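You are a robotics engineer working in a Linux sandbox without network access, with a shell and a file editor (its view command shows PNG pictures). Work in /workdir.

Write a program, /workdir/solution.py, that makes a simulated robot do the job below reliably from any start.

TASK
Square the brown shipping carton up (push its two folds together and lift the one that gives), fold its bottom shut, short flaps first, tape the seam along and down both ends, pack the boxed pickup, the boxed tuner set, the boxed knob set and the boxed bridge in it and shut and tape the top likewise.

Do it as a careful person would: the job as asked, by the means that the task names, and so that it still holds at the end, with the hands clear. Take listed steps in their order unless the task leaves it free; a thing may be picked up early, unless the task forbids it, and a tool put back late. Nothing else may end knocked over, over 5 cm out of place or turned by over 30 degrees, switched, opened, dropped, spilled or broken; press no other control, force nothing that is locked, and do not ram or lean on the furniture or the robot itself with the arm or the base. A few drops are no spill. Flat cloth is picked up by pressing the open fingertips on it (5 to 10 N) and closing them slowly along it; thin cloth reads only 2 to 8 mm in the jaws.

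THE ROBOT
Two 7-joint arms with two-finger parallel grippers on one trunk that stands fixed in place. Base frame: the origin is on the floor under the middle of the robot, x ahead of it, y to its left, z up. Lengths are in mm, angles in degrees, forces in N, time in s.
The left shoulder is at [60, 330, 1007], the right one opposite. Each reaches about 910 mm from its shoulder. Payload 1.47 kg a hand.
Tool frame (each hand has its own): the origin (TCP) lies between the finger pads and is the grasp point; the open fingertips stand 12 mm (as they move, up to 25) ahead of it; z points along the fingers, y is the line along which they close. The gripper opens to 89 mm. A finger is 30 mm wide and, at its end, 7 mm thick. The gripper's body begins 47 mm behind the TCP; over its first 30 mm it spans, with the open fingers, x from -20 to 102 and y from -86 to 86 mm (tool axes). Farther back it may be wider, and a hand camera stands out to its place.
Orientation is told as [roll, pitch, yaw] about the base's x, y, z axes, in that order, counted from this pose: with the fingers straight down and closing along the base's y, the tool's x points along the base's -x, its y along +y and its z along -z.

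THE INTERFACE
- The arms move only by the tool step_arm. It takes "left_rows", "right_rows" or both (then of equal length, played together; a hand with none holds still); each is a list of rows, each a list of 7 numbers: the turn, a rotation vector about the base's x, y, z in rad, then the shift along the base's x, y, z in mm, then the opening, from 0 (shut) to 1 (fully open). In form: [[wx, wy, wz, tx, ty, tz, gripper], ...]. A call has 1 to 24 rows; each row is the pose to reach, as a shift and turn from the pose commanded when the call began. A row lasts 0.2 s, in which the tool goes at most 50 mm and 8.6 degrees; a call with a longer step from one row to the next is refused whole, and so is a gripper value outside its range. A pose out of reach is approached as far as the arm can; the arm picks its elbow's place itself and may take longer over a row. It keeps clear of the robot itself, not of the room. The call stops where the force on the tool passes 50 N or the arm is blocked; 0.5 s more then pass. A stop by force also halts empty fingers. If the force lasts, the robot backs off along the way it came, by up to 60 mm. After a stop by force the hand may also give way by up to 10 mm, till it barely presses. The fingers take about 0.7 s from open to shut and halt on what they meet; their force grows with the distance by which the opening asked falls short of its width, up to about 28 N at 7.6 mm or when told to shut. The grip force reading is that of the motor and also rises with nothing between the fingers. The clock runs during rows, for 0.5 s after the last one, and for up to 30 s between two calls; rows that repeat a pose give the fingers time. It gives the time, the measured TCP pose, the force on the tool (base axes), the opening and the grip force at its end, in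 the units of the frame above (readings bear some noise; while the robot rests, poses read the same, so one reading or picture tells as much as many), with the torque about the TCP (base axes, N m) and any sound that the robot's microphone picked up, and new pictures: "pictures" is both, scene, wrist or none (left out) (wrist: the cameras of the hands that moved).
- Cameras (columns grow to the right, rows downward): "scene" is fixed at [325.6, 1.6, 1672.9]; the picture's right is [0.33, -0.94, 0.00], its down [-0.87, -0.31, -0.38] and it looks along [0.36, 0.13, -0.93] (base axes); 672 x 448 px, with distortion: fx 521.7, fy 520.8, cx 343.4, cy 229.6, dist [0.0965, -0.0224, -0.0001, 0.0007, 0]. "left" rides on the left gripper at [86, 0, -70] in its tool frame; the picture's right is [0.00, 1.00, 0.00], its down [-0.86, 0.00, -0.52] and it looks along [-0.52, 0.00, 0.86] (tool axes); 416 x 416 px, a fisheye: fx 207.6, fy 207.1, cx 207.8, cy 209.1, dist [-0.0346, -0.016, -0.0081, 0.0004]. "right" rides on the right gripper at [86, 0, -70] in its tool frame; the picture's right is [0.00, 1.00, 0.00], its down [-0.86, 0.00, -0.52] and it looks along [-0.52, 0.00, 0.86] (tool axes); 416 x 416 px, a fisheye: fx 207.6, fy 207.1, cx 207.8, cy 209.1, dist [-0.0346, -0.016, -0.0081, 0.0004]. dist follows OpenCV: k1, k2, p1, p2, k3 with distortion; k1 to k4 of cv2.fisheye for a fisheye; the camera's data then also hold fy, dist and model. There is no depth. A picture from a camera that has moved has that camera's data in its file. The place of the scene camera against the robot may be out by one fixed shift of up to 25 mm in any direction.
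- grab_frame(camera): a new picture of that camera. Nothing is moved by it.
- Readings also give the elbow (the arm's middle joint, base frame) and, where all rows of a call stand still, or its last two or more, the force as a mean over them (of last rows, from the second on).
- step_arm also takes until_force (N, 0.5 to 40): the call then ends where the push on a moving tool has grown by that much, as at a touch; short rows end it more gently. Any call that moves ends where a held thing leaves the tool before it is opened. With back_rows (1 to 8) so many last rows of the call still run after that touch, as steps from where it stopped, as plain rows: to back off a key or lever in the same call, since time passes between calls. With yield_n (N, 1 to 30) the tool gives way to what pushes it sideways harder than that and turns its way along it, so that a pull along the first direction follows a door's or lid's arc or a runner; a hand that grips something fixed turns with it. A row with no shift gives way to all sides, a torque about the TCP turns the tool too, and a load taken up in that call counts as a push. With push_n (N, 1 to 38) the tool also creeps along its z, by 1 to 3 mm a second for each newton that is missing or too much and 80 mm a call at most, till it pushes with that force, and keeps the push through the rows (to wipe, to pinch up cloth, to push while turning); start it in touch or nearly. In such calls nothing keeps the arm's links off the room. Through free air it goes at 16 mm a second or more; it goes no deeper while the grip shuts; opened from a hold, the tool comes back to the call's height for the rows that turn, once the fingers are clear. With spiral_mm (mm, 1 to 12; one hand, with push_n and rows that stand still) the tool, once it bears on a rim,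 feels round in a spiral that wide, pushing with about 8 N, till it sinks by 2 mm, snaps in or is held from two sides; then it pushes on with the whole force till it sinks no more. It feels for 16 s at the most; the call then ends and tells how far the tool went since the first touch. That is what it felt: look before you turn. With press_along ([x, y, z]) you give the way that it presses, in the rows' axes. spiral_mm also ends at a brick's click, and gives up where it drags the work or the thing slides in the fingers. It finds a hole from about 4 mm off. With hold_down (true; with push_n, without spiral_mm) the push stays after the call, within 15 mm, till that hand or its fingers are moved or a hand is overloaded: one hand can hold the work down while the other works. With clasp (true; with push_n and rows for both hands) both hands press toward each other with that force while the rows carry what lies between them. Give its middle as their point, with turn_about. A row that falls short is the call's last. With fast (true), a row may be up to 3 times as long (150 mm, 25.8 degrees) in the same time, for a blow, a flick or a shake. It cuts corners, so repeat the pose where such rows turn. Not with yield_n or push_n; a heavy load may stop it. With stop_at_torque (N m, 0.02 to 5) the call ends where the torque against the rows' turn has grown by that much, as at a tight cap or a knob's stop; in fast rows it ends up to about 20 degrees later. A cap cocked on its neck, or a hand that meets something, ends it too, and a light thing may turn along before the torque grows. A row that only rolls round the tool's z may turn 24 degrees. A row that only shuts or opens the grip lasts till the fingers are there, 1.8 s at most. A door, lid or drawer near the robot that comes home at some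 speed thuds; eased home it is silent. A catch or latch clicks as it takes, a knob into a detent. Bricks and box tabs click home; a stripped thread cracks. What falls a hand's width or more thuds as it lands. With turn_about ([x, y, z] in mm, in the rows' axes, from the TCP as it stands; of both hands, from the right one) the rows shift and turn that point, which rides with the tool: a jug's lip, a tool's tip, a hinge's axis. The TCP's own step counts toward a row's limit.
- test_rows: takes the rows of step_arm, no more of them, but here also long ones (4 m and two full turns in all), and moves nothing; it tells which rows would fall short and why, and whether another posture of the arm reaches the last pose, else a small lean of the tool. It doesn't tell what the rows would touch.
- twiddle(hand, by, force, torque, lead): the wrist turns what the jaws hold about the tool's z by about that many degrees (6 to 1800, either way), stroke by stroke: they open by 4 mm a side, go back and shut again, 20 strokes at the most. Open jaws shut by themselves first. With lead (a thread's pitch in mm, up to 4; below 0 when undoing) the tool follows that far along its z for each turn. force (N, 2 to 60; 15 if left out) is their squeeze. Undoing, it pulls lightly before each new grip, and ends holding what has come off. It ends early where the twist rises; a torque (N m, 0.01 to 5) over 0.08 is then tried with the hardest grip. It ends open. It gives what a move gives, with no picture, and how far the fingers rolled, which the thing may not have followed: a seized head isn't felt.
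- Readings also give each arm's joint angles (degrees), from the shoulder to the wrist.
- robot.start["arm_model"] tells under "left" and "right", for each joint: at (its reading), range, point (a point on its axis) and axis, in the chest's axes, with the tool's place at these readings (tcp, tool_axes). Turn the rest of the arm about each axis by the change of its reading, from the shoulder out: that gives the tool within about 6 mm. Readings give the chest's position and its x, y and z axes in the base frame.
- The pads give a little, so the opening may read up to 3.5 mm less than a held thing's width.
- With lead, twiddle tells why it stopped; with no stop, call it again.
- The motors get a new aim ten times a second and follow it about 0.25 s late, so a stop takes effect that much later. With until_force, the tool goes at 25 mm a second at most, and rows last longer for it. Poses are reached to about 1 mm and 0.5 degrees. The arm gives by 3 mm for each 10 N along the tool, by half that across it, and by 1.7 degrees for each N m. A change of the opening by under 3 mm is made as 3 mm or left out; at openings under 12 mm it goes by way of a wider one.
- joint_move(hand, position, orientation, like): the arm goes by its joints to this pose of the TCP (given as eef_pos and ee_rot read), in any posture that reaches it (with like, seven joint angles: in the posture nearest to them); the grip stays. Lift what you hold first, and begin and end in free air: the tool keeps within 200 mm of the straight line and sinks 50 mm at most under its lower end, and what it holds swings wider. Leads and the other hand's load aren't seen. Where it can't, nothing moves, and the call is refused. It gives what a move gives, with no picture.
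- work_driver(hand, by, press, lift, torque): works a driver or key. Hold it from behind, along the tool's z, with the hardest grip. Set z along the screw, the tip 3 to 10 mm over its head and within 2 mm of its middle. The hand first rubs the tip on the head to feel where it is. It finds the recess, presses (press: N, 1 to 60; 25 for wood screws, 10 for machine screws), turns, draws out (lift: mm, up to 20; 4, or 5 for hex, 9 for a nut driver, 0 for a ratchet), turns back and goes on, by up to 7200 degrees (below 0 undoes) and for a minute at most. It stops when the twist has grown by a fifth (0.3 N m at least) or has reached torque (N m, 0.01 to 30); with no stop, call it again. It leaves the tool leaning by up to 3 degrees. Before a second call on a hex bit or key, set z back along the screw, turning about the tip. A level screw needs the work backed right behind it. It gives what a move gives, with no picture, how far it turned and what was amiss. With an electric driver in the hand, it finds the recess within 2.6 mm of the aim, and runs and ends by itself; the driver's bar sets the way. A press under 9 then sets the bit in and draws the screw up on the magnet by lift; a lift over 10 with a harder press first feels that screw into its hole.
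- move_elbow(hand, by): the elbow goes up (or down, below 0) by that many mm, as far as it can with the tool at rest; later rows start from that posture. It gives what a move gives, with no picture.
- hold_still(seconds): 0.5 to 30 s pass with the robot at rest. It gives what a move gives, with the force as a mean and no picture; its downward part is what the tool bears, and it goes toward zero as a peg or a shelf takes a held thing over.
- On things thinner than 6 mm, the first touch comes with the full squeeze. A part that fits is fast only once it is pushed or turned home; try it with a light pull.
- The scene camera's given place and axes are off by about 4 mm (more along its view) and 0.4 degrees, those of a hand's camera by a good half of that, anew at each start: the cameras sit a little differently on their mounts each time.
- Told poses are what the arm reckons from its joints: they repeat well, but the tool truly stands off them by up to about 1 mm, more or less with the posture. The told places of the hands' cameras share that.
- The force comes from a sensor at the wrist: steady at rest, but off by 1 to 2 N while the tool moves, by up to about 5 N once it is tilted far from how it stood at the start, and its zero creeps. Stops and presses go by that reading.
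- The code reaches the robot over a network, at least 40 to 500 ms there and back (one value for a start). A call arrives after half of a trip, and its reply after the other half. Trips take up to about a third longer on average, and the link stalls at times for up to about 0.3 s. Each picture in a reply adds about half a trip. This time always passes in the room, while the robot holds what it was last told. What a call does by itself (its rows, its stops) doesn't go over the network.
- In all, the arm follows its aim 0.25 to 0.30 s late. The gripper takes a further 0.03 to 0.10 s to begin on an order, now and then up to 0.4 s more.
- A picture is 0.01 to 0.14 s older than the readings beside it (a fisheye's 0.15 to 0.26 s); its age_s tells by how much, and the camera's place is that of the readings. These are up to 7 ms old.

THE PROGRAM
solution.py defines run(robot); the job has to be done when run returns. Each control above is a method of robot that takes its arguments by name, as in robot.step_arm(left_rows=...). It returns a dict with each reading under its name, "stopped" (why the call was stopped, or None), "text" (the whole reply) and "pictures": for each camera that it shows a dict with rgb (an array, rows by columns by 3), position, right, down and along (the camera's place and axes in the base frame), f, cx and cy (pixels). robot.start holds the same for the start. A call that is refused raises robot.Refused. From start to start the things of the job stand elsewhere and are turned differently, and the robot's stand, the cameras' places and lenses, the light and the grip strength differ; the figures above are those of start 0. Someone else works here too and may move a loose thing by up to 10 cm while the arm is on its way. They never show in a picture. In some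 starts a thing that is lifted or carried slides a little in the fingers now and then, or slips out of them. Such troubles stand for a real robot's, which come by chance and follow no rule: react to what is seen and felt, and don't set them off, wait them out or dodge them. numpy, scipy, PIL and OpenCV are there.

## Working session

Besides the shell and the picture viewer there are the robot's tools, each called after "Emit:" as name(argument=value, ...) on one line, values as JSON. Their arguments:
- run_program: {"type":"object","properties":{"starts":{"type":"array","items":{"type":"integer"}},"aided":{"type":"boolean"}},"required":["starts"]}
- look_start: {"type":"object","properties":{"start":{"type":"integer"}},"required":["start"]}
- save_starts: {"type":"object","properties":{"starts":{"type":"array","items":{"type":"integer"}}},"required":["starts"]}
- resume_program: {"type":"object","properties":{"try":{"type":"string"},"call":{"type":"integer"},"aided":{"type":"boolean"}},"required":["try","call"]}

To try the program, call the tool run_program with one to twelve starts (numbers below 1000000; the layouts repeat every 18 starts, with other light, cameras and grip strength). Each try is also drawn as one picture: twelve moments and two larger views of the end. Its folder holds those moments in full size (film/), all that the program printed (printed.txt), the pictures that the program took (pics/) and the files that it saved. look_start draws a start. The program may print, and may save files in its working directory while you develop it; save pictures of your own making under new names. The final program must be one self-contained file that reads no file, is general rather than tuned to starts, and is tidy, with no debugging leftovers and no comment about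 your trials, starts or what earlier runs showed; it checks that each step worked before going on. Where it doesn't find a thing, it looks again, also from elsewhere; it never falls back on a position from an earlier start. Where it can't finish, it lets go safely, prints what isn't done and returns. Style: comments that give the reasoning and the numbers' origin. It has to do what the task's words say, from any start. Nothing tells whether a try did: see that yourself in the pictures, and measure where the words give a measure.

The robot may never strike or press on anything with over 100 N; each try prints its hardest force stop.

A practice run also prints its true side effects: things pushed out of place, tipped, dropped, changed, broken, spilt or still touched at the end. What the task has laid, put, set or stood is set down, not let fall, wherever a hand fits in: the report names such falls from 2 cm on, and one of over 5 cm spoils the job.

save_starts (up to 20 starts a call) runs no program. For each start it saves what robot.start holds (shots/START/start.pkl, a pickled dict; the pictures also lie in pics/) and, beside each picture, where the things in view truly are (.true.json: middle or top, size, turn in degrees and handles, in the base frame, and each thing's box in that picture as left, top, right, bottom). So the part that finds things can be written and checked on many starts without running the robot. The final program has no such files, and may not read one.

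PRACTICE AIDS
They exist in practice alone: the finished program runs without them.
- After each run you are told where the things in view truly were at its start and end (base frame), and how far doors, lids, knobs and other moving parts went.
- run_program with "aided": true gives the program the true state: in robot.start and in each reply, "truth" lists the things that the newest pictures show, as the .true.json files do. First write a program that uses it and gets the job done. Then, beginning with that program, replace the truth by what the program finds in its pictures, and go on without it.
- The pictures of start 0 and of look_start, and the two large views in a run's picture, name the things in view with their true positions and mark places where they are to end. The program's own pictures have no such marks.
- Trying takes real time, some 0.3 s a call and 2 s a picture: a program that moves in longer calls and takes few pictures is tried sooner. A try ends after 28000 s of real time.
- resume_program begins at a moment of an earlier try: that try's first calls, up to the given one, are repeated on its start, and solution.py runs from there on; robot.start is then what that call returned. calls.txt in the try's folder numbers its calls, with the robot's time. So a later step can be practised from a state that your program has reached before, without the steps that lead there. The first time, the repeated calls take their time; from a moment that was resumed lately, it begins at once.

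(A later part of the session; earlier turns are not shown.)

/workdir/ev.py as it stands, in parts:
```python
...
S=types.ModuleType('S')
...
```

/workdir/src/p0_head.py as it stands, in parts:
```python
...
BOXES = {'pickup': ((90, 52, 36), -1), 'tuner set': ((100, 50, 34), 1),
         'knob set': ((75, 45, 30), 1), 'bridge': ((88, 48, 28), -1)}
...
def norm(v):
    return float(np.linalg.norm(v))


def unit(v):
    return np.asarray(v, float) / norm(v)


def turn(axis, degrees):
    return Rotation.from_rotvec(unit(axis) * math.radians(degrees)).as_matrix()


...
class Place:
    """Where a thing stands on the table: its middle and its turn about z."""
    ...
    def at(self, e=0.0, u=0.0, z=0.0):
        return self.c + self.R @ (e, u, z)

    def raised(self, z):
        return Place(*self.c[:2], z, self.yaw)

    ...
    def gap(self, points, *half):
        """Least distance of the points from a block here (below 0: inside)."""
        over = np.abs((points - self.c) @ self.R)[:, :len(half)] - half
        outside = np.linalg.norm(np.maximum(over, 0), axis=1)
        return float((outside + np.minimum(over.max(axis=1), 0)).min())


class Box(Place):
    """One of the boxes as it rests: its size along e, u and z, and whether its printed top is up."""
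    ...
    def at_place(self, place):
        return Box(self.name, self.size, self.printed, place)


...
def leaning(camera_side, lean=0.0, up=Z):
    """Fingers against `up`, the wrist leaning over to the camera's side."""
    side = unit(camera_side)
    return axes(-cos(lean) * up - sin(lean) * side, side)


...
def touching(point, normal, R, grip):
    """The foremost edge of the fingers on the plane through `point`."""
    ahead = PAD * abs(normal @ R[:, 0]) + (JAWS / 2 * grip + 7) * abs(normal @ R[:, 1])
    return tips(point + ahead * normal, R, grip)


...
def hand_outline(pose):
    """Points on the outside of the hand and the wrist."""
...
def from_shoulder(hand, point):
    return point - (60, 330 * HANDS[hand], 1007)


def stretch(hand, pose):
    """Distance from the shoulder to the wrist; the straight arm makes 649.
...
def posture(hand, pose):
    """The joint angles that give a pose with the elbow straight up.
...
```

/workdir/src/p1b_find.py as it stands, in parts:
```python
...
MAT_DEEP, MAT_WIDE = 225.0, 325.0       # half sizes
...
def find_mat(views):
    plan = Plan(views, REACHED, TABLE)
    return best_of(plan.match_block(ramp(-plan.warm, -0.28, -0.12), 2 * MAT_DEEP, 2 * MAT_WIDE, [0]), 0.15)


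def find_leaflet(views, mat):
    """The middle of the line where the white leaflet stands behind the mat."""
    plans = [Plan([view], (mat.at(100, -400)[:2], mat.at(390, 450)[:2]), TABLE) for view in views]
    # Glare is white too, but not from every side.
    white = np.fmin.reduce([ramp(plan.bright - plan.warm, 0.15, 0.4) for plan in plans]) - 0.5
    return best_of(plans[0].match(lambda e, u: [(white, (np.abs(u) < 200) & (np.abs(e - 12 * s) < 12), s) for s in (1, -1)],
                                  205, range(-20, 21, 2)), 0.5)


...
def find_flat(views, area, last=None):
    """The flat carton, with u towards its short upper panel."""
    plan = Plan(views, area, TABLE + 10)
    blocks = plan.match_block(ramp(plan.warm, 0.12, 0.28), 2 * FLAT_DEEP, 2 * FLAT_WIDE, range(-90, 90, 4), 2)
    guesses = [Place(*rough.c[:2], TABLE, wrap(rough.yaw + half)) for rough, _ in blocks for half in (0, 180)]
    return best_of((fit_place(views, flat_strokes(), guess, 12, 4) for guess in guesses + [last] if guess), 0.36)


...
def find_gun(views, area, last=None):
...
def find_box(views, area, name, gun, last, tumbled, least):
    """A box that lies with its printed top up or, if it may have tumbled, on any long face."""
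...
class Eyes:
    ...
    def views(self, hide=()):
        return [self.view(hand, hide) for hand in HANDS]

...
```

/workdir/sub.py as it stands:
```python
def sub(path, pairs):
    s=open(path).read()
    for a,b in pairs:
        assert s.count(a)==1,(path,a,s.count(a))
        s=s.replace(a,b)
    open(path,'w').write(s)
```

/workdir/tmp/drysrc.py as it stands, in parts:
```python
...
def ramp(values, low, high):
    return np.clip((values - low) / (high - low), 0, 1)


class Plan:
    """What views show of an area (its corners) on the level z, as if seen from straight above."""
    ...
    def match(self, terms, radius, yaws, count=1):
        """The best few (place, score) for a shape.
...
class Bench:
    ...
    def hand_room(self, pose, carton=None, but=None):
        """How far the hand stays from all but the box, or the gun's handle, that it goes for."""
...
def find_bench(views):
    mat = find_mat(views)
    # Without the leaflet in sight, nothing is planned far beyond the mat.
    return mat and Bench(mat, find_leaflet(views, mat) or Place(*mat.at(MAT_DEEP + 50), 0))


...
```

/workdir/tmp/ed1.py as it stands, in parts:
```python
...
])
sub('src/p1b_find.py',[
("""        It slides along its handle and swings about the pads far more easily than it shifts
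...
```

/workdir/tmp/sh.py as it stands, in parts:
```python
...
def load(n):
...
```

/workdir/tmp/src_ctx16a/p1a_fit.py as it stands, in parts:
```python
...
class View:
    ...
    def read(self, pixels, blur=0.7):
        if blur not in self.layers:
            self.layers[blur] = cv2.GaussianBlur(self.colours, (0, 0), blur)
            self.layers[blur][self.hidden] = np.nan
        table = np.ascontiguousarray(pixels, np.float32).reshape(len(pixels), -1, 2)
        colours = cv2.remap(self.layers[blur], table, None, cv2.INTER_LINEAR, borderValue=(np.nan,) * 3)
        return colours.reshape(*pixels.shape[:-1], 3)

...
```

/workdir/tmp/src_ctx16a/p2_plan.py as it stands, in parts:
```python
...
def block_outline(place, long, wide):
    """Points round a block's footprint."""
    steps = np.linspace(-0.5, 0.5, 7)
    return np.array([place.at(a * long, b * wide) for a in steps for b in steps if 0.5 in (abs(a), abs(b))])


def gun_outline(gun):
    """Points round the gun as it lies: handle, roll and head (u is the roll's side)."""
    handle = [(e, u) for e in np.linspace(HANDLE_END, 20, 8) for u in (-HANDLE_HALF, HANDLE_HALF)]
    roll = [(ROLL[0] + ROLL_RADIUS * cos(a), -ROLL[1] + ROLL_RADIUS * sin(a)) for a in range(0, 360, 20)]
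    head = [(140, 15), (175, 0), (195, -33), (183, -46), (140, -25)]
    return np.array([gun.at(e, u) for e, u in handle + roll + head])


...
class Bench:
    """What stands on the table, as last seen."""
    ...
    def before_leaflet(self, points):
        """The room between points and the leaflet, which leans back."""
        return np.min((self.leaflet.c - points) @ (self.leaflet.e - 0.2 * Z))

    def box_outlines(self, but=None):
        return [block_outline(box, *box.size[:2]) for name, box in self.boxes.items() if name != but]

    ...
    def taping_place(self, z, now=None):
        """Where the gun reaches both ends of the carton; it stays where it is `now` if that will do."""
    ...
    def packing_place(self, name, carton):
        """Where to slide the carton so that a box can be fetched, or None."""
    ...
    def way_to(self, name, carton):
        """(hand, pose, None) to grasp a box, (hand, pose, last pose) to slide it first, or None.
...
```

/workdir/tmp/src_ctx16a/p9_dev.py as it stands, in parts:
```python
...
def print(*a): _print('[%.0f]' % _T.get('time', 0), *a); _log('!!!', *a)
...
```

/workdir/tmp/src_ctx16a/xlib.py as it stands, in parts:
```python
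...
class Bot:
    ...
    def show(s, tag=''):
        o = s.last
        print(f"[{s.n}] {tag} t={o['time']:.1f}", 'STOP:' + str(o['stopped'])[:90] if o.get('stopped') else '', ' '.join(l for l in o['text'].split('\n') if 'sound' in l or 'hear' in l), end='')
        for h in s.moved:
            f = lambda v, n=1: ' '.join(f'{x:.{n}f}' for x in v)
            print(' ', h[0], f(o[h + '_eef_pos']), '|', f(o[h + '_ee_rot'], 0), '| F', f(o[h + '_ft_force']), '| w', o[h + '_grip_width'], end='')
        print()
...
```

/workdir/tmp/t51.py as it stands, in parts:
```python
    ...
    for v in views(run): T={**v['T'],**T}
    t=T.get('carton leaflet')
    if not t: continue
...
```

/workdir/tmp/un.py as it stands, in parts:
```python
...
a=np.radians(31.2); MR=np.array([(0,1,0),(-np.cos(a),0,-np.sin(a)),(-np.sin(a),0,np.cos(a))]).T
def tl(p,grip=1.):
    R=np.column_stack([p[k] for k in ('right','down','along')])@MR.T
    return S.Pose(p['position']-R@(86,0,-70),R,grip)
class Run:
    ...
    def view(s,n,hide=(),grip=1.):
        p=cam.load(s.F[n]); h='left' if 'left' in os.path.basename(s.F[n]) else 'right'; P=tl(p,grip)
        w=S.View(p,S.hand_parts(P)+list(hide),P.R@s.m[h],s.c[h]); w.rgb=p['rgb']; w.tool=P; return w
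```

View /workdir/tmp/a.png

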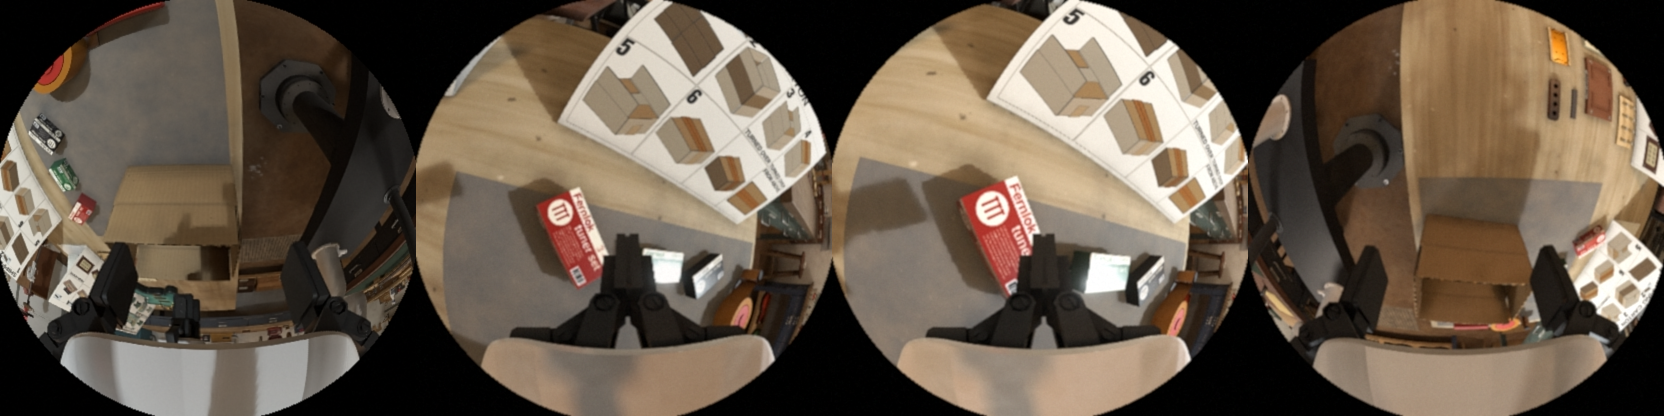

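```bash
cd /workdir && cat lay.py; cat dry.py | head -120; grep -l "way_to" tmp/*.py
```

```text
import json,glob,numpy as np
def layout(s):
    T={}
    for f in glob.glob(f'/workdir/shots/{s}/pics/*.true.json'):
        for t in json.load(open(f))['things']: T[t['name']]=t
    return T
"""kinematic dry run of the sources with nominal eyes"""
import sys, types, numpy as np, math, os, json, glob
import ik, lay, arms_gap
from scipy.spatial.transform import Rotation as Rot
S=types.ModuleType('S'); SRC=''.join(open('src/'+f+'.py').read() for f in 'p0_head p1a_fit p1b_find p2_plan p3_steps p4_run'.split())
open('tmp/drysrc.py','w').write(SRC); exec(compile(SRC,'tmp/drysrc.py','exec'),S.__dict__)
GAP=15; H=('left','right'); D=np.diag([-1.,1,-1]); CN='brown shipping carton'
def track(h,q,p,R):
    for k in range(12):
        p0,R0,P,W,J=ik.jac(h,q); e=np.r_[(p-p0)/1000,ik.rv(R@R0.T)]
        if np.abs(e).max()<2e-4: break
        dq=J.T@np.linalg.solve(J@J.T+1e-4*np.eye(6),e); dq*=min(1,.06/np.abs(dq).max()); q=np.clip(q+dq,np.maximum(ik.LO,[-9,-9,-9,.4,-9,-9,-9]),ik.HI)
    return q
class Fake:
    class Refused(Exception): pass
    def __init__(s):
        s.q={'left':np.radians([73.8,-21.9,-61.1,114.5,-19.6,77.2,-160.9]),'right':np.radians([46.2,-15.1,-8.1,115.7,-2.1,79.2,-141.1])}
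        s.cmd={h:ik.fk(h,s.q[h])[:2] for h in H}; s.g={h:1 for h in H}; s.t=0; s.start=s.o(); s.worst={}; s.calls=0
    def o(s):
        o=dict(time=s.t,stopped=None,text='heard: rip snap',heard='rip snap')
        for h in H:
            p,R=s.cmd[h]
            o.update({h+'_eef_pos':p,h+'_ee_rot':Rot.from_matrix(R@D).as_euler('xyz',degrees=True),h+'_ft_force':[0,0,0],h+'_grip_width':max(22,89*s.g[h]+3*(38<89*s.g[h]<47)),h+'_grip_force':20,h+'_joint angles':np.degrees(s.q[h])})
        return o
    def where(s):
        f=sys._getframe(2)
        while f.f_code.co_name in ('move','both','grip','through','_restore','_send','_call','<lambda>','rise','travel','approach'): f=f.f_back
        return f'{f.f_code.co_name}:{f.f_lineno}'
    def step_arm(s,until_force=None,**kw):
        w=s.where(); s.calls+=1; c0=dict(s.cmd); n=len(next(iter(kw.values())))
        for i in range(n):
            for h in H:
                if h+'_rows' not in kw: continue
                r=kw[h+'_rows'][i]; p,R=c0[h][0]+r[3:6],Rot.from_rotvec(r[:3]).as_matrix()@c0[h][1]
                assert np.linalg.norm(p-s.cmd[h][0])<=50 and np.degrees(np.linalg.norm(ik.rv(R@s.cmd[h][1].T)))<8.6 and 0<=r[6]<=1,(w,r)
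                st=S.stretch(h,S.Pose(p,R))
                if st>636: s.worst[(w,h[0],'stretch')]=max(s.worst.get((w,h[0],'stretch'),(0,)),(round(st),))
                q=track(h,s.q[h],p,R); err=np.linalg.norm(ik.fk(h,q)[0]-p); jump=np.degrees(np.abs(q-s.q[h]).max())
                Q=np.degrees(q); m=np.minimum(Q-np.degrees(ik.LO),np.degrees(ik.HI)-Q); m[3]=min(m[3],Q[3]-25)
                if m.min()<6 or err>1 or jump>36:
                    k=(w,h[0]); v=(round(m.min()),f'j{m.argmin()+1}',round(err),round(jump),Q.round().astype(int).tolist())
                    if k not in s.worst or v<s.worst[k]: s.worst[k]=v
                if os.environ.get('V','~') in w: print(w,h[0],p.round(),Q.round(),round(st),round(err))
                s.q[h]=q; s.cmd[h]=p,R; s.g[h]=r[6]
            if i%2==0:
                P=[S.hand_outline(S.Pose(*s.cmd[h],s.g[h])) for h in H]; d=np.linalg.norm(P[0][:,None]-P[1],axis=2).min()
                if d<16: s.worst[(w,'hands')]=min(s.worst.get((w,'hands'),(99,)),(round(d),))
                g=arms_gap.gap(s.q['left'],s.q['right'])
                if g[0]<GAP: s.worst[(w,'arms')]=min(s.worst.get((w,'arms'),(99,)),g)
                b=s.job and s.job.bench
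                if b and b.gun and w.split(':')[0] in('quarter_turn','turn_over','slide_carton','square_up','fold_short_flaps','fold','crease','look','hold_shut','square','slide_flat','park','taped'):
                    for h,pts in zip(H,P):
                        G={'gun':S.Place(*b.gun.at(78,26),0).gap(pts,50,50,29),'gun2':b.gun.gap(pts,150,14,20),'table':pts[18:,2].min()-740}
                        for nm,pl in b.boxes.items(): G[nm]=pl.gap(pts,*pl.size/2)
                        for nm,g in G.items():
                            if g<8: s.worst[(w,h[0],nm)]=min(s.worst.get((w,h[0],nm),(99,)),(round(g),))
        s.t+=.5+.2*n
        return s.o()
    def joint_move(s,hand,position,orientation,like):
        p,R=np.array(position),Rot.from_euler('xyz',orientation,degrees=True).as_matrix()@D
        s.q[hand]=ik.track(hand,np.radians(like),[(p,R)],n=6); s.cmd[hand]=p,R; s.t+=2
        return s.o()
def layout(n):
    T=lay.layout(n)
    for f in glob.glob(f'runs/*_start{n}/views.jsonl'):
        for l in list(open(f))[:5]:
            for t in json.loads(l)['truth']: T.setdefault(t['name'],t)
    return T
O=dict(S.__dict__)
def go(n,moved=None,drops=()):
    T=layout(n)
    if 'wound copper coil' not in T or 'red tape gun' not in T or any('boxed '+k not in T for k in S.BOXES): print(n,'incomplete'); return
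    S.__dict__.update(O); W={}
    t=T[CN+' back wall']; v=-S.unit(t['axis']); c=np.array(t['centre'])+75*np.cross(S.Z,v); W['flat']=S.Place(c[0],c[1],740,S.bearing(v))
    t=T['red tape gun']; W['gun']=S.Place(*(np.array(t['centre'])+S.turn(S.Z,t['yaw'])@(-42,-17,0))[:2],769,t['yaw'])
    for k in S.BOXES: t=T['boxed '+k]; W[k]=S.Box(k,S.BOXES[k][0],True,S.Place(*t['centre'],t['yaw']))
    coil=T['wound copper coil']['centre']; mat=S.Place(coil[0]-40,coil[1]-500,740,0)
    class E:
        def __init__(s,*a): pass
        view=views=lambda s,*a:[0,0]
        calibrate=lambda s,h:0
        gun_seat=lambda s,last:S.Pose(2*S.Z,np.eye(3))
    S.Eyes=E; S.press=lambda *a,**k:0.
    S.find_mat=lambda v:mat; S.find_leaflet=lambda v,m:S.Place(max(mat.c[0]+265,*(W[k].c[0]+70 for k in S.BOXES)),0,740,0)
    S.find_flat=lambda *a:W['flat']; S.find_gun=lambda *a:W['gun']; S.find_box=lambda v,a,k,*x,**y:W[k]
    S.find_carton=lambda v,last,st:(S.Place(*last.c,last.yaw),st[-1] if len(st)!=2 or st[-1] is S.SHUT else st[0])
    S.flap_angle=lambda v,c,a,k:50 if sys._getframe(2).f_code.co_name=='creased' else 0
    S.tape_shows=lambda *a:True; S.fit_box=lambda v,g,*a:(g,1)
    def slide_flat(arms,flat,goal): O['slide_flat'](arms,flat,goal); print('    flat',flat,'->',goal); W['flat']=S.Place(*goal.c,goal.yaw+(180 if W['flat'].e[0]<0 else 0))
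    def slide_box(arms,hand,a,b):
        O['slide_box'](arms,hand,a,b); k=min(S.BOXES,key=lambda k:np.linalg.norm(W[k].c-a.p)); W[k]=W[k].at_place(S.Place(*(W[k].c+b.p-a.p),W[k].yaw)); print('    pull',k,hand,(b.p-a.p).round())
    def slide_carton(arms,a,b): O['slide_carton'](arms,a,b); print('    shift',a,b)
    S.slide_flat,S.slide_box,S.slide_carton=slide_flat,slide_box,slide_carton
    r=Fake(); print('#### start',n)
    class J(O['Job']):
        def __init__(s,rb): super().__init__(rb); rb.job=s
        def pack(s,name):
            if moved and name==moved[0]: W[name]=W[name].at_place(S.Place(*(W[name].c+(*moved[1],0)),W[name].yaw)); moved[0]=None
            super().pack(name)
    S.Job=J; drops=list(drops)
    class G(O['Gun']):
        def lift_off(s):
            super().lift_off()
            if drops:
                d=drops.pop(0); print('    drop',d)
                if d=='slid': s.seat=S.Pose(85*S.X,np.eye(3)); raise S.Trouble('slid')
                W['gun']=S.Place(d[1],d[2],769,d[3]); s.arms.holding['right']=None; raise S.Dropped('dropped',W['gun'].c)
        def relay(s,grasp,a,b):
            print('    relay',a,b,round(S.math.degrees(S.math.acos(-grasp.R[2,2])))); super().relay(grasp,a,b); W['gun']=b
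        def put_back(s): super().put_back(); W['gun']=s.home
    S.Gun=G
    S.run(r)
    print('    site',r.job.site,'time',round(r.t),'calls',r.calls)
    for k,v in r.worst.items(): print('    !',*k,*v)
if __name__=='__main__':
    for n in map(int,sys.argv[1:]): go(n)
tmp/drysrc.py
tmp/ed5.py
tmp/final_v1.py
tmp/final_v2.py
tmp/t52.py
```

```bash
cd /workdir && cat tmp/t52.py | head -50; grep -h "no longer where" runs/*/printed.txt | sed 's/^\[[0-9]*\] //' | sort | uniq -c; cat > tmp/t93.py <<'EOF'
"""how far did someone move things"""
import glob,json,numpy as np,os
for f in sorted(glob.glob('/workdir/runs/*/views.jsonl')):
    last={}; d=os.path.dirname(f)
    for l in open(f):
        v=json.loads(l)
        for t in v['truth']:
            n=t['name']
            if not n.startswith('boxed'): continue
            c=np.array(t['centre'])
            if n in last and 'approach' in v['tag'] and np.linalg.norm(c-last[n][0])>15 and abs(c[2]-last[n][0][2])<2 and v['now']['time']-last[n][2]<12 and 'approach' not in last[n][3]+'x'*0 :
                print(d.split('/')[-1],n,last[n][0][:2],(c-last[n][0])[:2],round(float(np.linalg.norm(c-last[n][0]))),round(t['yaw']-last[n][1]),v['tag'][-25:],last[n][3][-25:])
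            elif n in last and 'approach' in last[n][3] and np.linalg.norm(c-last[n][0])>15 and abs(c[2]-last[n][0][2])<2 and v['now']['time']-last[n][2]<12 and 'approach' in v['tag']:
                print(d.split('/')[-1],n,last[n][0][:2],(c-last[n][0])[:2],round(float(np.linalg.norm(c-last[n][0]))),round(t['yaw']-last[n][1]),'between stops')
            last[n]=c,t['yaw'],v['now']['time'],v['tag']
EOF
./py tmp/t93.py
```

```text
import types,sys,numpy as np
S=types.ModuleType('S')
exec(compile(''.join(open('src/'+f).read() for f in ['p0_head.py','p1a_fit.py','p1b_find.py','p2_plan.py','p3_steps.py']),'S','exec'),S.__dict__)
b=S.Bench(S.Place(615,-50,740,0),S.Place(859,-20,740,0)); b.gun=S.Place(521,-301,769,0)
b.boxes={n:S.Box(n,S.BOXES[n][0],True,S.Place(x,y,740+S.BOXES[n][0][2]/2,t)) for n,x,y,t in (('knob set',805,0,-123),('bridge',798,-123,63))}
for c in (S.Place(500,70,S.UPRIGHT,-6),S.Place(520,70,S.UPRIGHT,-6)):
  h,*ps=b.way_to('knob set',c)
  for p in ps: print(h,p.p.round(),round(np.degrees(np.arccos(-p.R[2,2]))),np.round(S.posture(h,p)),round(S.stretch(h,p)),round(S.strain(h,p)),round(b.hand_room(p,c,'knob set')))
      2 Trying to pack the bridge: the bridge is no longer where it was.
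      9 Trying to pack the knob set: the knob set is no longer where it was.
      4 Trying to pack the pickup: the pickup is no longer where it was.
      8 Trying to pack the tuner set: the tuner set is no longer where it was.
      2 Trying to square the carton up: the carton is no longer where it was.
     10 the gun is no longer where it was
046_start6 boxed pickup [739.  90.] [-44.  43.] 62 2 between stops
053_start6 boxed tuner set [725. -37.] [-3. 97.] 97 -3 between stops
054_start102 boxed tuner set [742.  54.] [ 20. -55.] 59 3 between stops
055_start115 boxed knob set [ 779. -137.] [47. 84.] 96 0 between stops
059_start127 boxed tuner set [604. 268.] [-75. -15.] 76 -3 between stops
059_start129 boxed tuner set [688. 113.] [-24.  74.] 78 -1 between stops
059_start140 boxed tuner set [712. -35.] [52.  8.] 53 0 between stops
066_start123 boxed knob set [758. -66.] [-29. -56.] 63 6 between stops
066_start334 boxed pickup [724. 174.] [-27.  61.] 67 2 between stops
067_start121 boxed pickup [668. 209.] [ 73. -15.] 75 -3 between stops
067_start122 boxed bridge [ 749. -136.] [-15.  84.] 85 0 between stops
067_start131 boxed knob set [ 757. -154.] [49. 15.] 51 0 between stops
068_start400 boxed tuner set [781. -78.] [-49.  28.] 56 0 between stops
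068_start401 boxed knob set [ 744. -192.] [12. 77.] 78 3 between stops
068_start409 boxed tuner set [670.  69.] [38. 37.] 53 1 between stops
```

```bash
cd /workdir && cat > tmp/t94.py <<'EOF'
"""benches of all layouts from real pictures"""
from un import *
B={}
for d in sorted(glob.glob('/workdir/runs/0[67]*_start*'),reverse=True):
    n=int(d.split('start')[-1])
    if n%18 in B: continue
    try: r=Run(os.path.basename(d))
    except Exception as e: continue
    ids=[k for k,f in r.F.items() if np.linalg.norm(np.abs(tl(cam.load(f)).p)-(520,200,1060))<4][2:4]
    V=[r.view(k) for k in ids]; b=S.find_bench(V); mat=S.find_mat(V)
    gun=S.find_gun(V,b.area); flat=S.find_flat(V,b.area)
    boxes={k:S.find_box(V,b.area,k,gun,None,False,0.6) for k in S.BOXES}
    if not(gun and flat and all(boxes.values())): continue
    t=lambda p:(*map(float,p.c),p.yaw)
    B[n%18]=dict(mat=t(mat),leaflet=t(b.leaflet),gun=t(gun),flat=t(flat),boxes={k:t(v) for k,v in boxes.items()})
    print(n%18,n,'mat',mat,'leaflet',b.leaflet,'boxes',*boxes.values(),flush=True)
    if len(B)==18: break
pickle.dump(B,open('tmp/benches.pkl','wb'))
EOF
./py tmp/t94.py 2>&1 | sed 's/turned //g'
```

```text
7 511 mat (612, -149) 0 leaflet (877, -60) 0 boxes (727, 152) 143 (786, 0) 37 (779, -138) 72 (781, -263) 0
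6 510 mat (564, -152) 0 leaflet (844, -150) 4 boxes (741, 91) -114 (727, -39) 145 (532, 136) 22 (754, -175) 93
5 509 mat (663, -191) 0 leaflet (952, -189) -8 boxes (675, 105) 1 (840, -35) -145 (820, -160) -87 (806, -280) -60
4 508 mat (615, -161) 0 leaflet (874, -93) 6 boxes (759, 166) -164 (783, -78) -123 (565, -168) 90 (669, -232) -11
3 507 mat (465, -53) 0 leaflet (760, 84) 0 boxes (626, 245) -154 (688, 113) 85 (555, -69) 110 (695, -190) -118
2 506 mat (564, -191) 0 leaflet (862, -141) -4 boxes (535, 110) -160 (685, 136) -129 (726, -193) 36 (756, -335) -128
1 505 mat (564, -50) 0 leaflet (850, -45) 4 boxes (738, 196) -135 (606, 270) -77 (733, 53) 120 (710, -128) -96
0 504 mat (666, 1) 0 leaflet (910, 39) 0 boxes (759, 324) 78 (823, 187) -100 (638, 280) 80 (826, -73) 14
17 503 mat (666, -68) 0 leaflet (958, 45) 0 boxes (656, 248) -99 (807, 147) -100 (792, 8) 32 (812, -158) 130
16 502 mat (663, -194) 0 leaflet (1024, -123) -2 boxes (678, 93) -102 (799, -32) -91 (811, -166) -103 (777, -304) -92
15 501 mat (564, -113) 0 leaflet (838, -9) 6 boxes (587, 228) -98 (711, 159) 161 (759, -67) 126 (754, -227) 85
14 500 mat (564, 1) 0 leaflet (853, 93) -4 boxes (702, 254) -4 (711, -37) -179 (772, 86) -46 (748, -139) 141
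13 409 mat (564, -104) 0 leaflet (847, -120) 8 boxes (669, 207) -91 (669, 64) -102 (657, -63) 115 (737, -172) 45
12 408 mat (561, -155) 0 leaflet (862, -96) 4 boxes (460, 180) -64 (740, 54) -9 (762, 166) -136 (776, -107) 67
11 407 mat (615, -149) 0 leaflet (871, -108) 6 boxes (640, 158) 38 (774, 51) 3 (758, -45) 150 (769, -295) 108
10 406 mat (564, -155) 0 leaflet (850, -3) -12 boxes (724, 176) 34 (726, 25) 30 (686, -97) -84 (722, -212) -50
9 405 mat (561, -110) 0 leaflet (796, -63) -2 boxes (623, 224) -115 (711, 41) -85 (693, -95) 64 (710, -204) -66
8 404 mat (615, -47) 0 leaflet (862, -12) 0 boxes (608, 273) 169 (746, 180) 94 (806, 4) -124 (799, -121) 63
```

```bash
cd /workdir && cat > tmp/t95.py <<'EOF'
from un import *
ims=[]
for rn in sys.argv[1:]:
    r=Run(rn)
    ids=[k for k,f in r.F.items() if np.linalg.norm(np.abs(tl(cam.load(f)).p)-(520,200,1060))<4][2:4]
    V=[r.view(k) for k in ids]; mat=S.find_mat(V)
    plans=[S.Plan([view],(mat.at(100,-400)[:2],mat.at(390,450)[:2]),S.TABLE) for view in V]
    white=np.fmin.reduce([S.ramp(p.bright-p.warm,0.15,0.4) for p in plans])-0.5
    print(plans[0].match(lambda e,u:[(white,(np.abs(u)<200)&(np.abs(e-12*s)<12),s) for s in (1,-1)],205,range(-20,21,2),4))
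    col=[show(p.colours[::-1,::-1]) for p in plans]+[Image.fromarray(np.uint8(np.nan_to_num(white+.5,nan=.5)*255)[::-1,::-1]).convert('RGB')]
    ims.append([c.resize((c.width*2,c.height*2)) for c in col])
w,h=ims[0][0].size; W=Image.new('RGB',(w*len(ims),h*3))
for i,col in enumerate(ims):
    for j,c in enumerate(col): W.paste(c,(w*i,h*j))
W.save('tmp/a.png')
EOF
./py tmp/t95.py 070_start502 070_start509
```

```text
[((1024, -123) turned -2, 0.5727393627166748), ((1024, -105) turned 0, 0.566593587398529), ((862, -78) turned 0, 0.5427691340446472), ((838, -75) turned -8, 0.5297245979309082)]
[((952, -189) turned -8, 0.8539810180664062), ((976, 18) turned -6, 0.46193212270736694), ((979, 42) turned -6, 0.46148261427879333), ((1051, -87) turned 0, 0.3214937448501587)]
```

View /workdir/tmp/a.png

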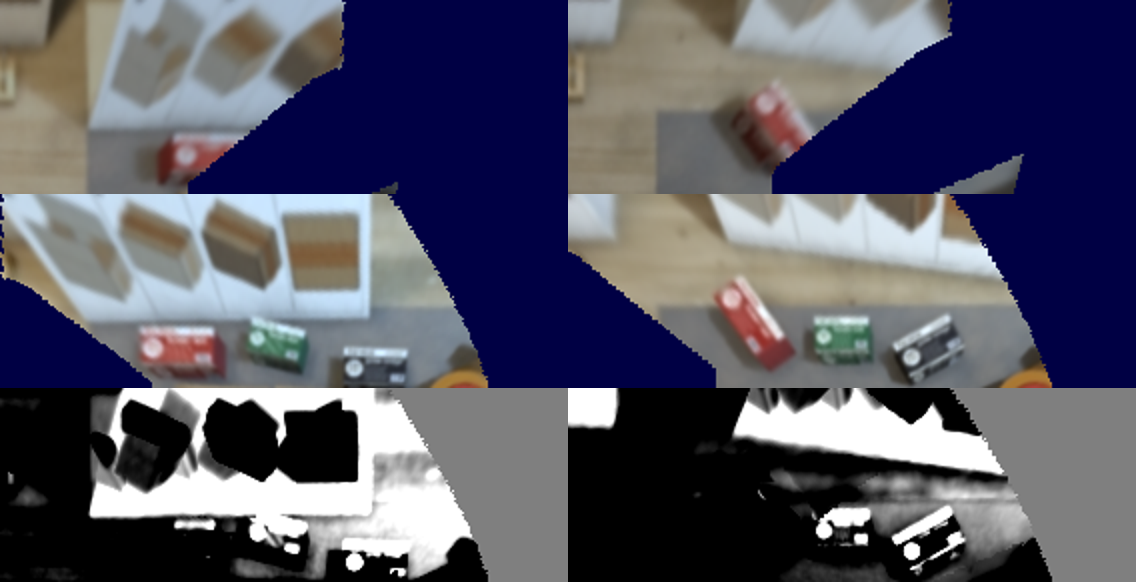

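```bash
cd /workdir && cat > tmp/t96.py <<'EOF'
from un import *
import json
TL={}
for f in glob.glob('/workdir/runs/*/views.jsonl'):
    n=int(f.split('start')[-1].split('/')[0])%18
    if n in TL: continue
    for l in list(open(f))[:12]:
        for t in json.loads(l)['truth']:
            if t['name']=='carton leaflet': TL[n]=S.Place(*t['centre'],t['yaw']+90)
print(len(TL))
DATA=[]
for d in sorted(glob.glob('/workdir/runs/0[5-9]*_start*')):
    n=int(d.split('start')[-1])
    try:
        r=Run(os.path.basename(d))
        ids=[k for k,f in list(r.F.items())[:10] if np.linalg.norm(np.abs(tl(cam.load(f)).p)-(520,200,1060))<4][2:4]
        V=[r.view(k) for k in ids]; mat=S.find_mat(V)
        plans=[S.Plan([view],(mat.at(100,-400)[:2],mat.at(390,450)[:2]),S.TABLE) for view in V]
        DATA.append((os.path.basename(d),n%18,tuple(mat.c),[p.colours.astype(np.float32) for p in plans],plans[0].points))
    except Exception as e: print(d,repr(e)[:50])
pickle.dump((DATA,{k:(*v.c,v.yaw) for k,v in TL.items()}),open('tmp/leaf.pkl','wb')); print(len(DATA))
EOF
time ./py tmp/t96.py 2>&1 | tail -8
```

```text
7
/workdir/runs/052_start6 StopIteration()
/workdir/runs/063_start330 StopIteration()
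/workdir/runs/064_start335 StopIteration()
/workdir/runs/065_start306 StopIteration()
98
real	0m26.640s
user	0m23.595s
sys	0m1.307s
```

```bash
cd /workdir && cat > tmp/t97.py <<'EOF'
from ev import *
import warnings; warnings.simplefilter('ignore')
DATA,TL=pickle.load(open('tmp/leaf.pkl','rb'))
def run(fn,pen=0):
    out=[]
    for name,n,mat,cols,pts in DATA:
        P=S.Plan.__new__(S.Plan); P.points=pts
        white=fn(cols)
        m=P.match(lambda e,u:[(white,(np.abs(u)<200)&(np.abs(e-12*s)<12),s) for s in (1,-1)],205,range(-20,21,2),6)
        m=sorted(((p,s-pen*(p.c[0]-mat[0]-200)) for p,s in m),key=lambda x:-x[1])
        x=lambda p:p.c[0]+(p.c[1]-(mat[1]+60))*np.tan(np.radians(p.yaw))
        p,s=m[0]; rival=max([t for q,t in m if abs(x(q)-x(p))>20] or [0])
        out.append((name,n,x(p),s,rival))
    med={n:np.median([o[2] for o in out if o[1]==n]) for n in range(18)}
    bad=[(o[0],round(o[2]-med[o[1]]),round(o[3],2)) for o in out if abs(o[2]-med[o[1]])>12]
    print('bad',bad,'least',np.round(sorted(o[3] for o in out)[:5],2),'margins',np.round(sorted(o[3]-o[4] for o in out)[:6],2))
W=lambda lo,hi:(lambda cols:np.fmin.reduce([S.ramp(c[...,0]-c[...,1],lo,hi) for c in cols])-0.5)
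for lo,hi in ((.15,.4),(.15,.7),(.1,.9)):
    for pen in (0,0.001): print(lo,hi,pen,end=' '); run(W(lo,hi),pen)
EOF
time ./py tmp/t97.py
```

```text
0.15 0.4 0 bad [('068_start412', 160, np.float64(0.57)), ('070_start502', 157, np.float64(0.57))] least [0.56 0.57 0.57 0.61 0.61] margins [0.02 0.03 0.12 0.12 0.17 0.17]
0.15 0.4 0.001 bad [('068_start412', 162, np.float64(0.41)), ('070_start502', -35, np.float64(0.55))] least [0.41 0.51 0.53 0.55 0.6 ] margins [0.01 0.07 0.18 0.23 0.23 0.25]
0.15 0.7 0 bad [('068_start410', 95, np.float64(0.5))] least [0.5  0.58 0.59 0.6  0.61] margins [0.02 0.05 0.08 0.08 0.09 0.1 ]
0.15 0.7 0.001 bad [('068_start410', 95, np.float64(0.31))] least [0.31 0.5  0.5  0.53 0.54] margins [0.15 0.19 0.19 0.21 0.22 0.23]
0.1 0.9 0 bad [('050_start10', 119, np.float64(0.49)), ('053_start26', 138, np.float64(0.49)), ('059_start140', -95, np.float64(0.59)), ('068_start412', 159, np.float64(0.5)), ('070_start502', 156, np.float64(0.46)), ('070_start506', 89, np.float64(0.5))] least [0.46 0.47 0.48 0.48 0.49] margins [0.01 0.02 0.02 0.04 0.04 0.05]
0.1 0.9 0.001 bad [('050_start10', 119, np.float64(0.31)), ('053_start26', 138, np.float64(0.3)), ('059_start140', -95, np.float64(0.49)), ('070_start506', 89, np.float64(0.31))] least [0.3  0.3  0.31 0.31 0.31] margins [0.1  0.13 0.14 0.14 0.15 0.15]
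real	1m10.754s
user	1m8.122s
sys	0m0.832s
```

```bash
cd /workdir && sed -i 's/m=sorted(((p,s-pen\*(p.c\[0\]-mat\[0\]-200)) for p,s in m),key=lambda x:-x\[1\])/m=[(p,s) for p,s in m if p.c[0]<mat[0]+335] or [(S.Place(0,0,0,0),0)]/; s/^for lo,hi in .*/for lo,hi in ((.15,.4),(.15,.5),(.15,.6),(.15,.7)):/; s/for pen in (0,0.001)/for pen in (0,)/' tmp/t97.py && ./py tmp/t97.py
```

```text
0.15 0.4 0 bad [('068_start412', -864, 0)] least [0.   0.54 0.56 0.61 0.61] margins [0.   0.01 0.17 0.25 0.25 0.3 ]
0.15 0.5 0 bad [('068_start412', -865, 0)] least [0.   0.6  0.66 0.66 0.66] margins [0.   0.13 0.27 0.3  0.3  0.61]
0.15 0.6 0 bad [] least [0.51 0.61 0.62 0.68 0.71] margins [0.17 0.26 0.31 0.31 0.51 0.62]
0.15 0.7 0 bad [('068_start410', -857, 0)] least [0.   0.58 0.59 0.6  0.61] margins [0.   0.18 0.26 0.28 0.28 0.44]
```

```bash
cd /workdir && sed -i 's/m=\[(p,s) for p,s in m if p.c\[0\]<mat\[0\]+335\] or \[(S.Place(0,0,0,0),0)\]/pass/; s/white=fn(cols)/white=fn(cols); white[pts[...,0]>mat[0]+345]=np.nan/' tmp/t97.py && ./py tmp/t97.py
```

```text
0.15 0.4 0 bad [('068_start412', -34, 0.52)] least [0.52 0.54 0.56 0.61 0.61] margins [0.01 0.02 0.17 0.24 0.24 0.27]
0.15 0.5 0 bad [] least [0.57 0.6  0.66 0.66 0.66] margins [0.09 0.13 0.2  0.25 0.25 0.27]
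0.15 0.6 0 bad [] least [0.51 0.61 0.62 0.68 0.71] margins [0.11 0.17 0.18 0.22 0.23 0.23]
0.15 0.7 0 bad [('068_start410', 50, 0.42)] least [0.42 0.58 0.59 0.6  0.61] margins [0.   0.12 0.12 0.14 0.15 0.15]
```

```bash
cd /workdir && cat > tmp/ed3.py <<'EOF'
from sub import sub
sub('src/p1b_find.py',[
("""(mat.at(100, -400)[:2], mat.at(390, 450)[:2])""","""(mat.at(100, -400)[:2], mat.at(MAT_DEEP + 120, 450)[:2])"""),
("""ramp(plan.bright - plan.warm, 0.15, 0.4)""","""ramp(plan.bright - plan.warm, 0.15, 0.55)"""),
("""205, range(-20, 21, 2)), 0.5)""","""205, range(-20, 21, 2)), 0.45)"""),
])
EOF
./py tmp/ed3.py; ./py tmp/t94.py | sed 's/turned //g' | cut -c1-60 | head -18
cat > tmp/t98.py <<'EOF'
"""Monte Carlo: a box moved by 50..100 mm; is there a way to it?"""
import types,sys,pickle,time,numpy as np
S=types.ModuleType('S')
exec(compile(''.join(open('src/'+f).read() for f in ['p0_head.py','p1a_fit.py','p1b_find.py','p2_plan.py','p3_steps.py']),'S','exec'),S.__dict__)
B=pickle.load(open('tmp/benches.pkl','rb'))
def bench(n):
    L=B[n]; b=S.Bench(S.Place(*L['mat']),S.Place(*L['leaflet'])); b.gun=S.Place(*L['gun'])
    b.boxes={k:S.Box(k,S.BOXES[k][0],True,S.Place(*v)) for k,v in L['boxes'].items()}
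    return b
def cases(part,count):
    for n in range(part,18,2):
        rng=np.random.default_rng(n)
        site=bench(n).taping_place(S.ON_FLAPS).raised(S.UPRIGHT)
        for i,name in enumerate(S.BOXES):
            k=0
            for _ in range(count*10):
                b=bench(n)
                for g in list(S.BOXES)[:i]: del b.boxes[g]
                d=rng.uniform(50,100); a=rng.uniform(0,360); box=b.boxes[name]
                box=box.at_place(S.Place(*(box.c+d*S.turn(S.Z,a)@S.X),box.yaw+rng.uniform(-6,6)))
                others=np.vstack([S.gun_outline(b.gun),S.block_outline(site,2*S.HALF_LONG,2*S.HALF_WIDE),*b.box_outlines(but=name)])
                o=S.block_outline(box,*box.size[:2]); o[:,2]=740
                behind=np.abs((o-b.leaflet.c)@b.leaflet.u).min()<215 and ((b.leaflet.c-o)@b.leaflet.e).min()<3
                if box.gap(others,*box.size[:2]/2)<3 or behind: continue
                b.boxes[name]=box; yield n,name,b,site
                k+=1
                if k==count: break
if __name__=='__main__':
    tot=0; bad=[]; t0=time.time()
    for n,name,b,site in cases(int(sys.argv[1]),int(sys.argv[2])):
        tot+=1
        if not b.way_to(name,site) and not b.packing_place(name,site):
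            box=b.boxes[name]; bad.append((n,name,tuple(box.c),box.yaw,tuple(site.c),site.yaw))
            print(n,name,box,'to leaflet',round(b.before_leaflet(box.c[None])),'site',site,flush=True)
    print('total',tot,'bad',len(bad),round(time.time()-t0)); pickle.dump(bad,open('tmp/bad%s.pkl'%sys.argv[1],'wb'))
EOF
(./py tmp/t98.py 0 10 > tmp/mc0.txt 2>&1 &  ./py tmp/t98.py 1 10 > tmp/mc1.txt 2>&1; wait); cat tmp/mc0.txt tmp/mc1.txt
```

```text
7 511 mat (612, -149) 0 leaflet (880, -57) 0 boxes (727, 152
6 510 mat (564, -152) 0 leaflet (844, -141) 4 boxes (741, 91
5 509 mat (663, -191) 0 leaflet (952, -192) -8 boxes (675, 1
4 508 mat (615, -161) 0 leaflet (874, -90) 6 boxes (759, 166
3 507 mat (465, -53) 0 leaflet (760, 84) 0 boxes (626, 245) 
2 506 mat (564, -191) 0 leaflet (862, -150) -4 boxes (535, 1
1 505 mat (564, -50) 0 leaflet (850, -36) 4 boxes (738, 196)
0 504 mat (666, 1) 0 leaflet (913, 39) 0 boxes (759, 324) 78
17 503 mat (666, -68) 0 leaflet (958, 45) 0 boxes (656, 248)
16 502 mat (663, -194) 0 leaflet (865, -81) 0 boxes (678, 93
15 501 mat (564, -113) 0 leaflet (841, -18) 6 boxes (587, 22
14 500 mat (564, 1) 0 leaflet (856, 96) -6 boxes (702, 254) 
13 409 mat (564, -104) 0 leaflet (847, -108) 8 boxes (669, 2
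12 408 mat (561, -155) 0 leaflet (865, -108) 4 boxes (460, 1
11 407 mat (615, -149) 0 leaflet (874, -114) 6 boxes (640, 1
10 406 mat (564, -155) 0 leaflet (847, -24) -12 boxes (724, 
9 405 mat (561, -110) 0 leaflet (796, -66) -2 boxes (623, 22
8 404 mat (615, -47) 0 leaflet (862, -12) 0 boxes (608, 273)
total 360 bad 0 45
3 bridge (748, -271) turned -115 to leaflet 15 site (410, 110) turned 0
5 tuner set (904, -62) turned -144 to leaflet 69 site (550, -50) turned -6
5 tuner set (904, 16) turned -142 to leaflet 80 site (550, -50) turned -6
5 knob set (917, -165) turned -85 to leaflet 42 site (550, -50) turned -6
11 bridge (711, -363) turned 113 to leaflet 191 site (500, -20) turned -12
13 knob set (589, 5) turned 118 to leaflet 243 site (450, 70) turned -6
17 knob set (702, 34) turned 33 to leaflet 259 site (550, 30) turned -6
total 360 bad 7 85
```

```bash
cd /workdir && cat > tmp/t99.py <<'EOF'
from t98 import *
import itertools
bad=pickle.load(open('tmp/bad1.pkl','rb'))+[(5,'tuner set',(898,-50,757),-146,(545,-55,S.UPRIGHT),-9)]
for n,name,c,yaw,sc,sy in bad:
    b=bench(n)
    for g in list(S.BOXES)[:list(S.BOXES).index(name)]: del b.boxes[g]
    box=b.boxes[name]=b.boxes[name].at_place(S.Place(*c,yaw)); site=S.Place(*sc,sy)
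    print(n,name,box,'carton gap',round(site.gap(S.block_outline(box,*box.size[:2]),S.HALF_LONG,S.HALF_WIDE)),'gun gap',round(box.gap(S.gun_outline(b.gun),*box.size[:2]/2)))
    for lean in (0,25,35,45,55,65):
      for inset in (0,15):
        best=[]
        for hand,heading in itertools.product(S.HANDS,range(-135,136,45)):
            home=-S.unit(S.from_shoulder(hand,box.c)*(1,1,0))
            R=S.turn(np.cross(S.Z,home),lean)@S.leaning(S.turn(S.Z,heading)@-home)
            p=S.touching(box.at(z=box.size[2]/2)+inset*home,S.Z,R,0.0)
            best.append((S.stretch(hand,p)<632,round(min(b.hand_room(p,site,name),S.hand_outline(p)[:,2].min()-740)),hand[0],heading,round(S.stretch(hand,p)),round(S.posture(hand,p)[5])))
        best.sort(reverse=True)
        if best[0][0] or lean==45: print('    ',lean,inset,[x[1:] for x in best[:3] if x[0]] or min(x[4] for x in best))
EOF
PYTHONPATH=tmp ./py tmp/t99.py
```

```text
Traceback (most recent call last):
  File "/workdir/tmp/t99.py", line 1, in <module>
    from t98 import *
  File "/workdir/tmp/t98.py", line 4, in <module>
    exec(compile(''.join(open('src/'+f).read() for f in ['p0_head.py','p1a_fit.py','p1b_find.py','p2_plan.py','p3_steps.py']),'S','exec'),S.__dict__)
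    ~~~~^^^^^^^^^^^^^^^^^^^^^^^^^^^^^^^^^^^^^^^^^^^^^^^^^^^^^^^^^^^^^^^^^^^^^^^^^^^^^^^^^^^^^^^^^^^^^^^^^^^^^^^^^^^^^^^^^^^^^^^^^^^^^^^^^^^^^^^^^^^^^
  File "S", line 16, in <module>
ModuleNotFoundError: No module named 'cv2'
```

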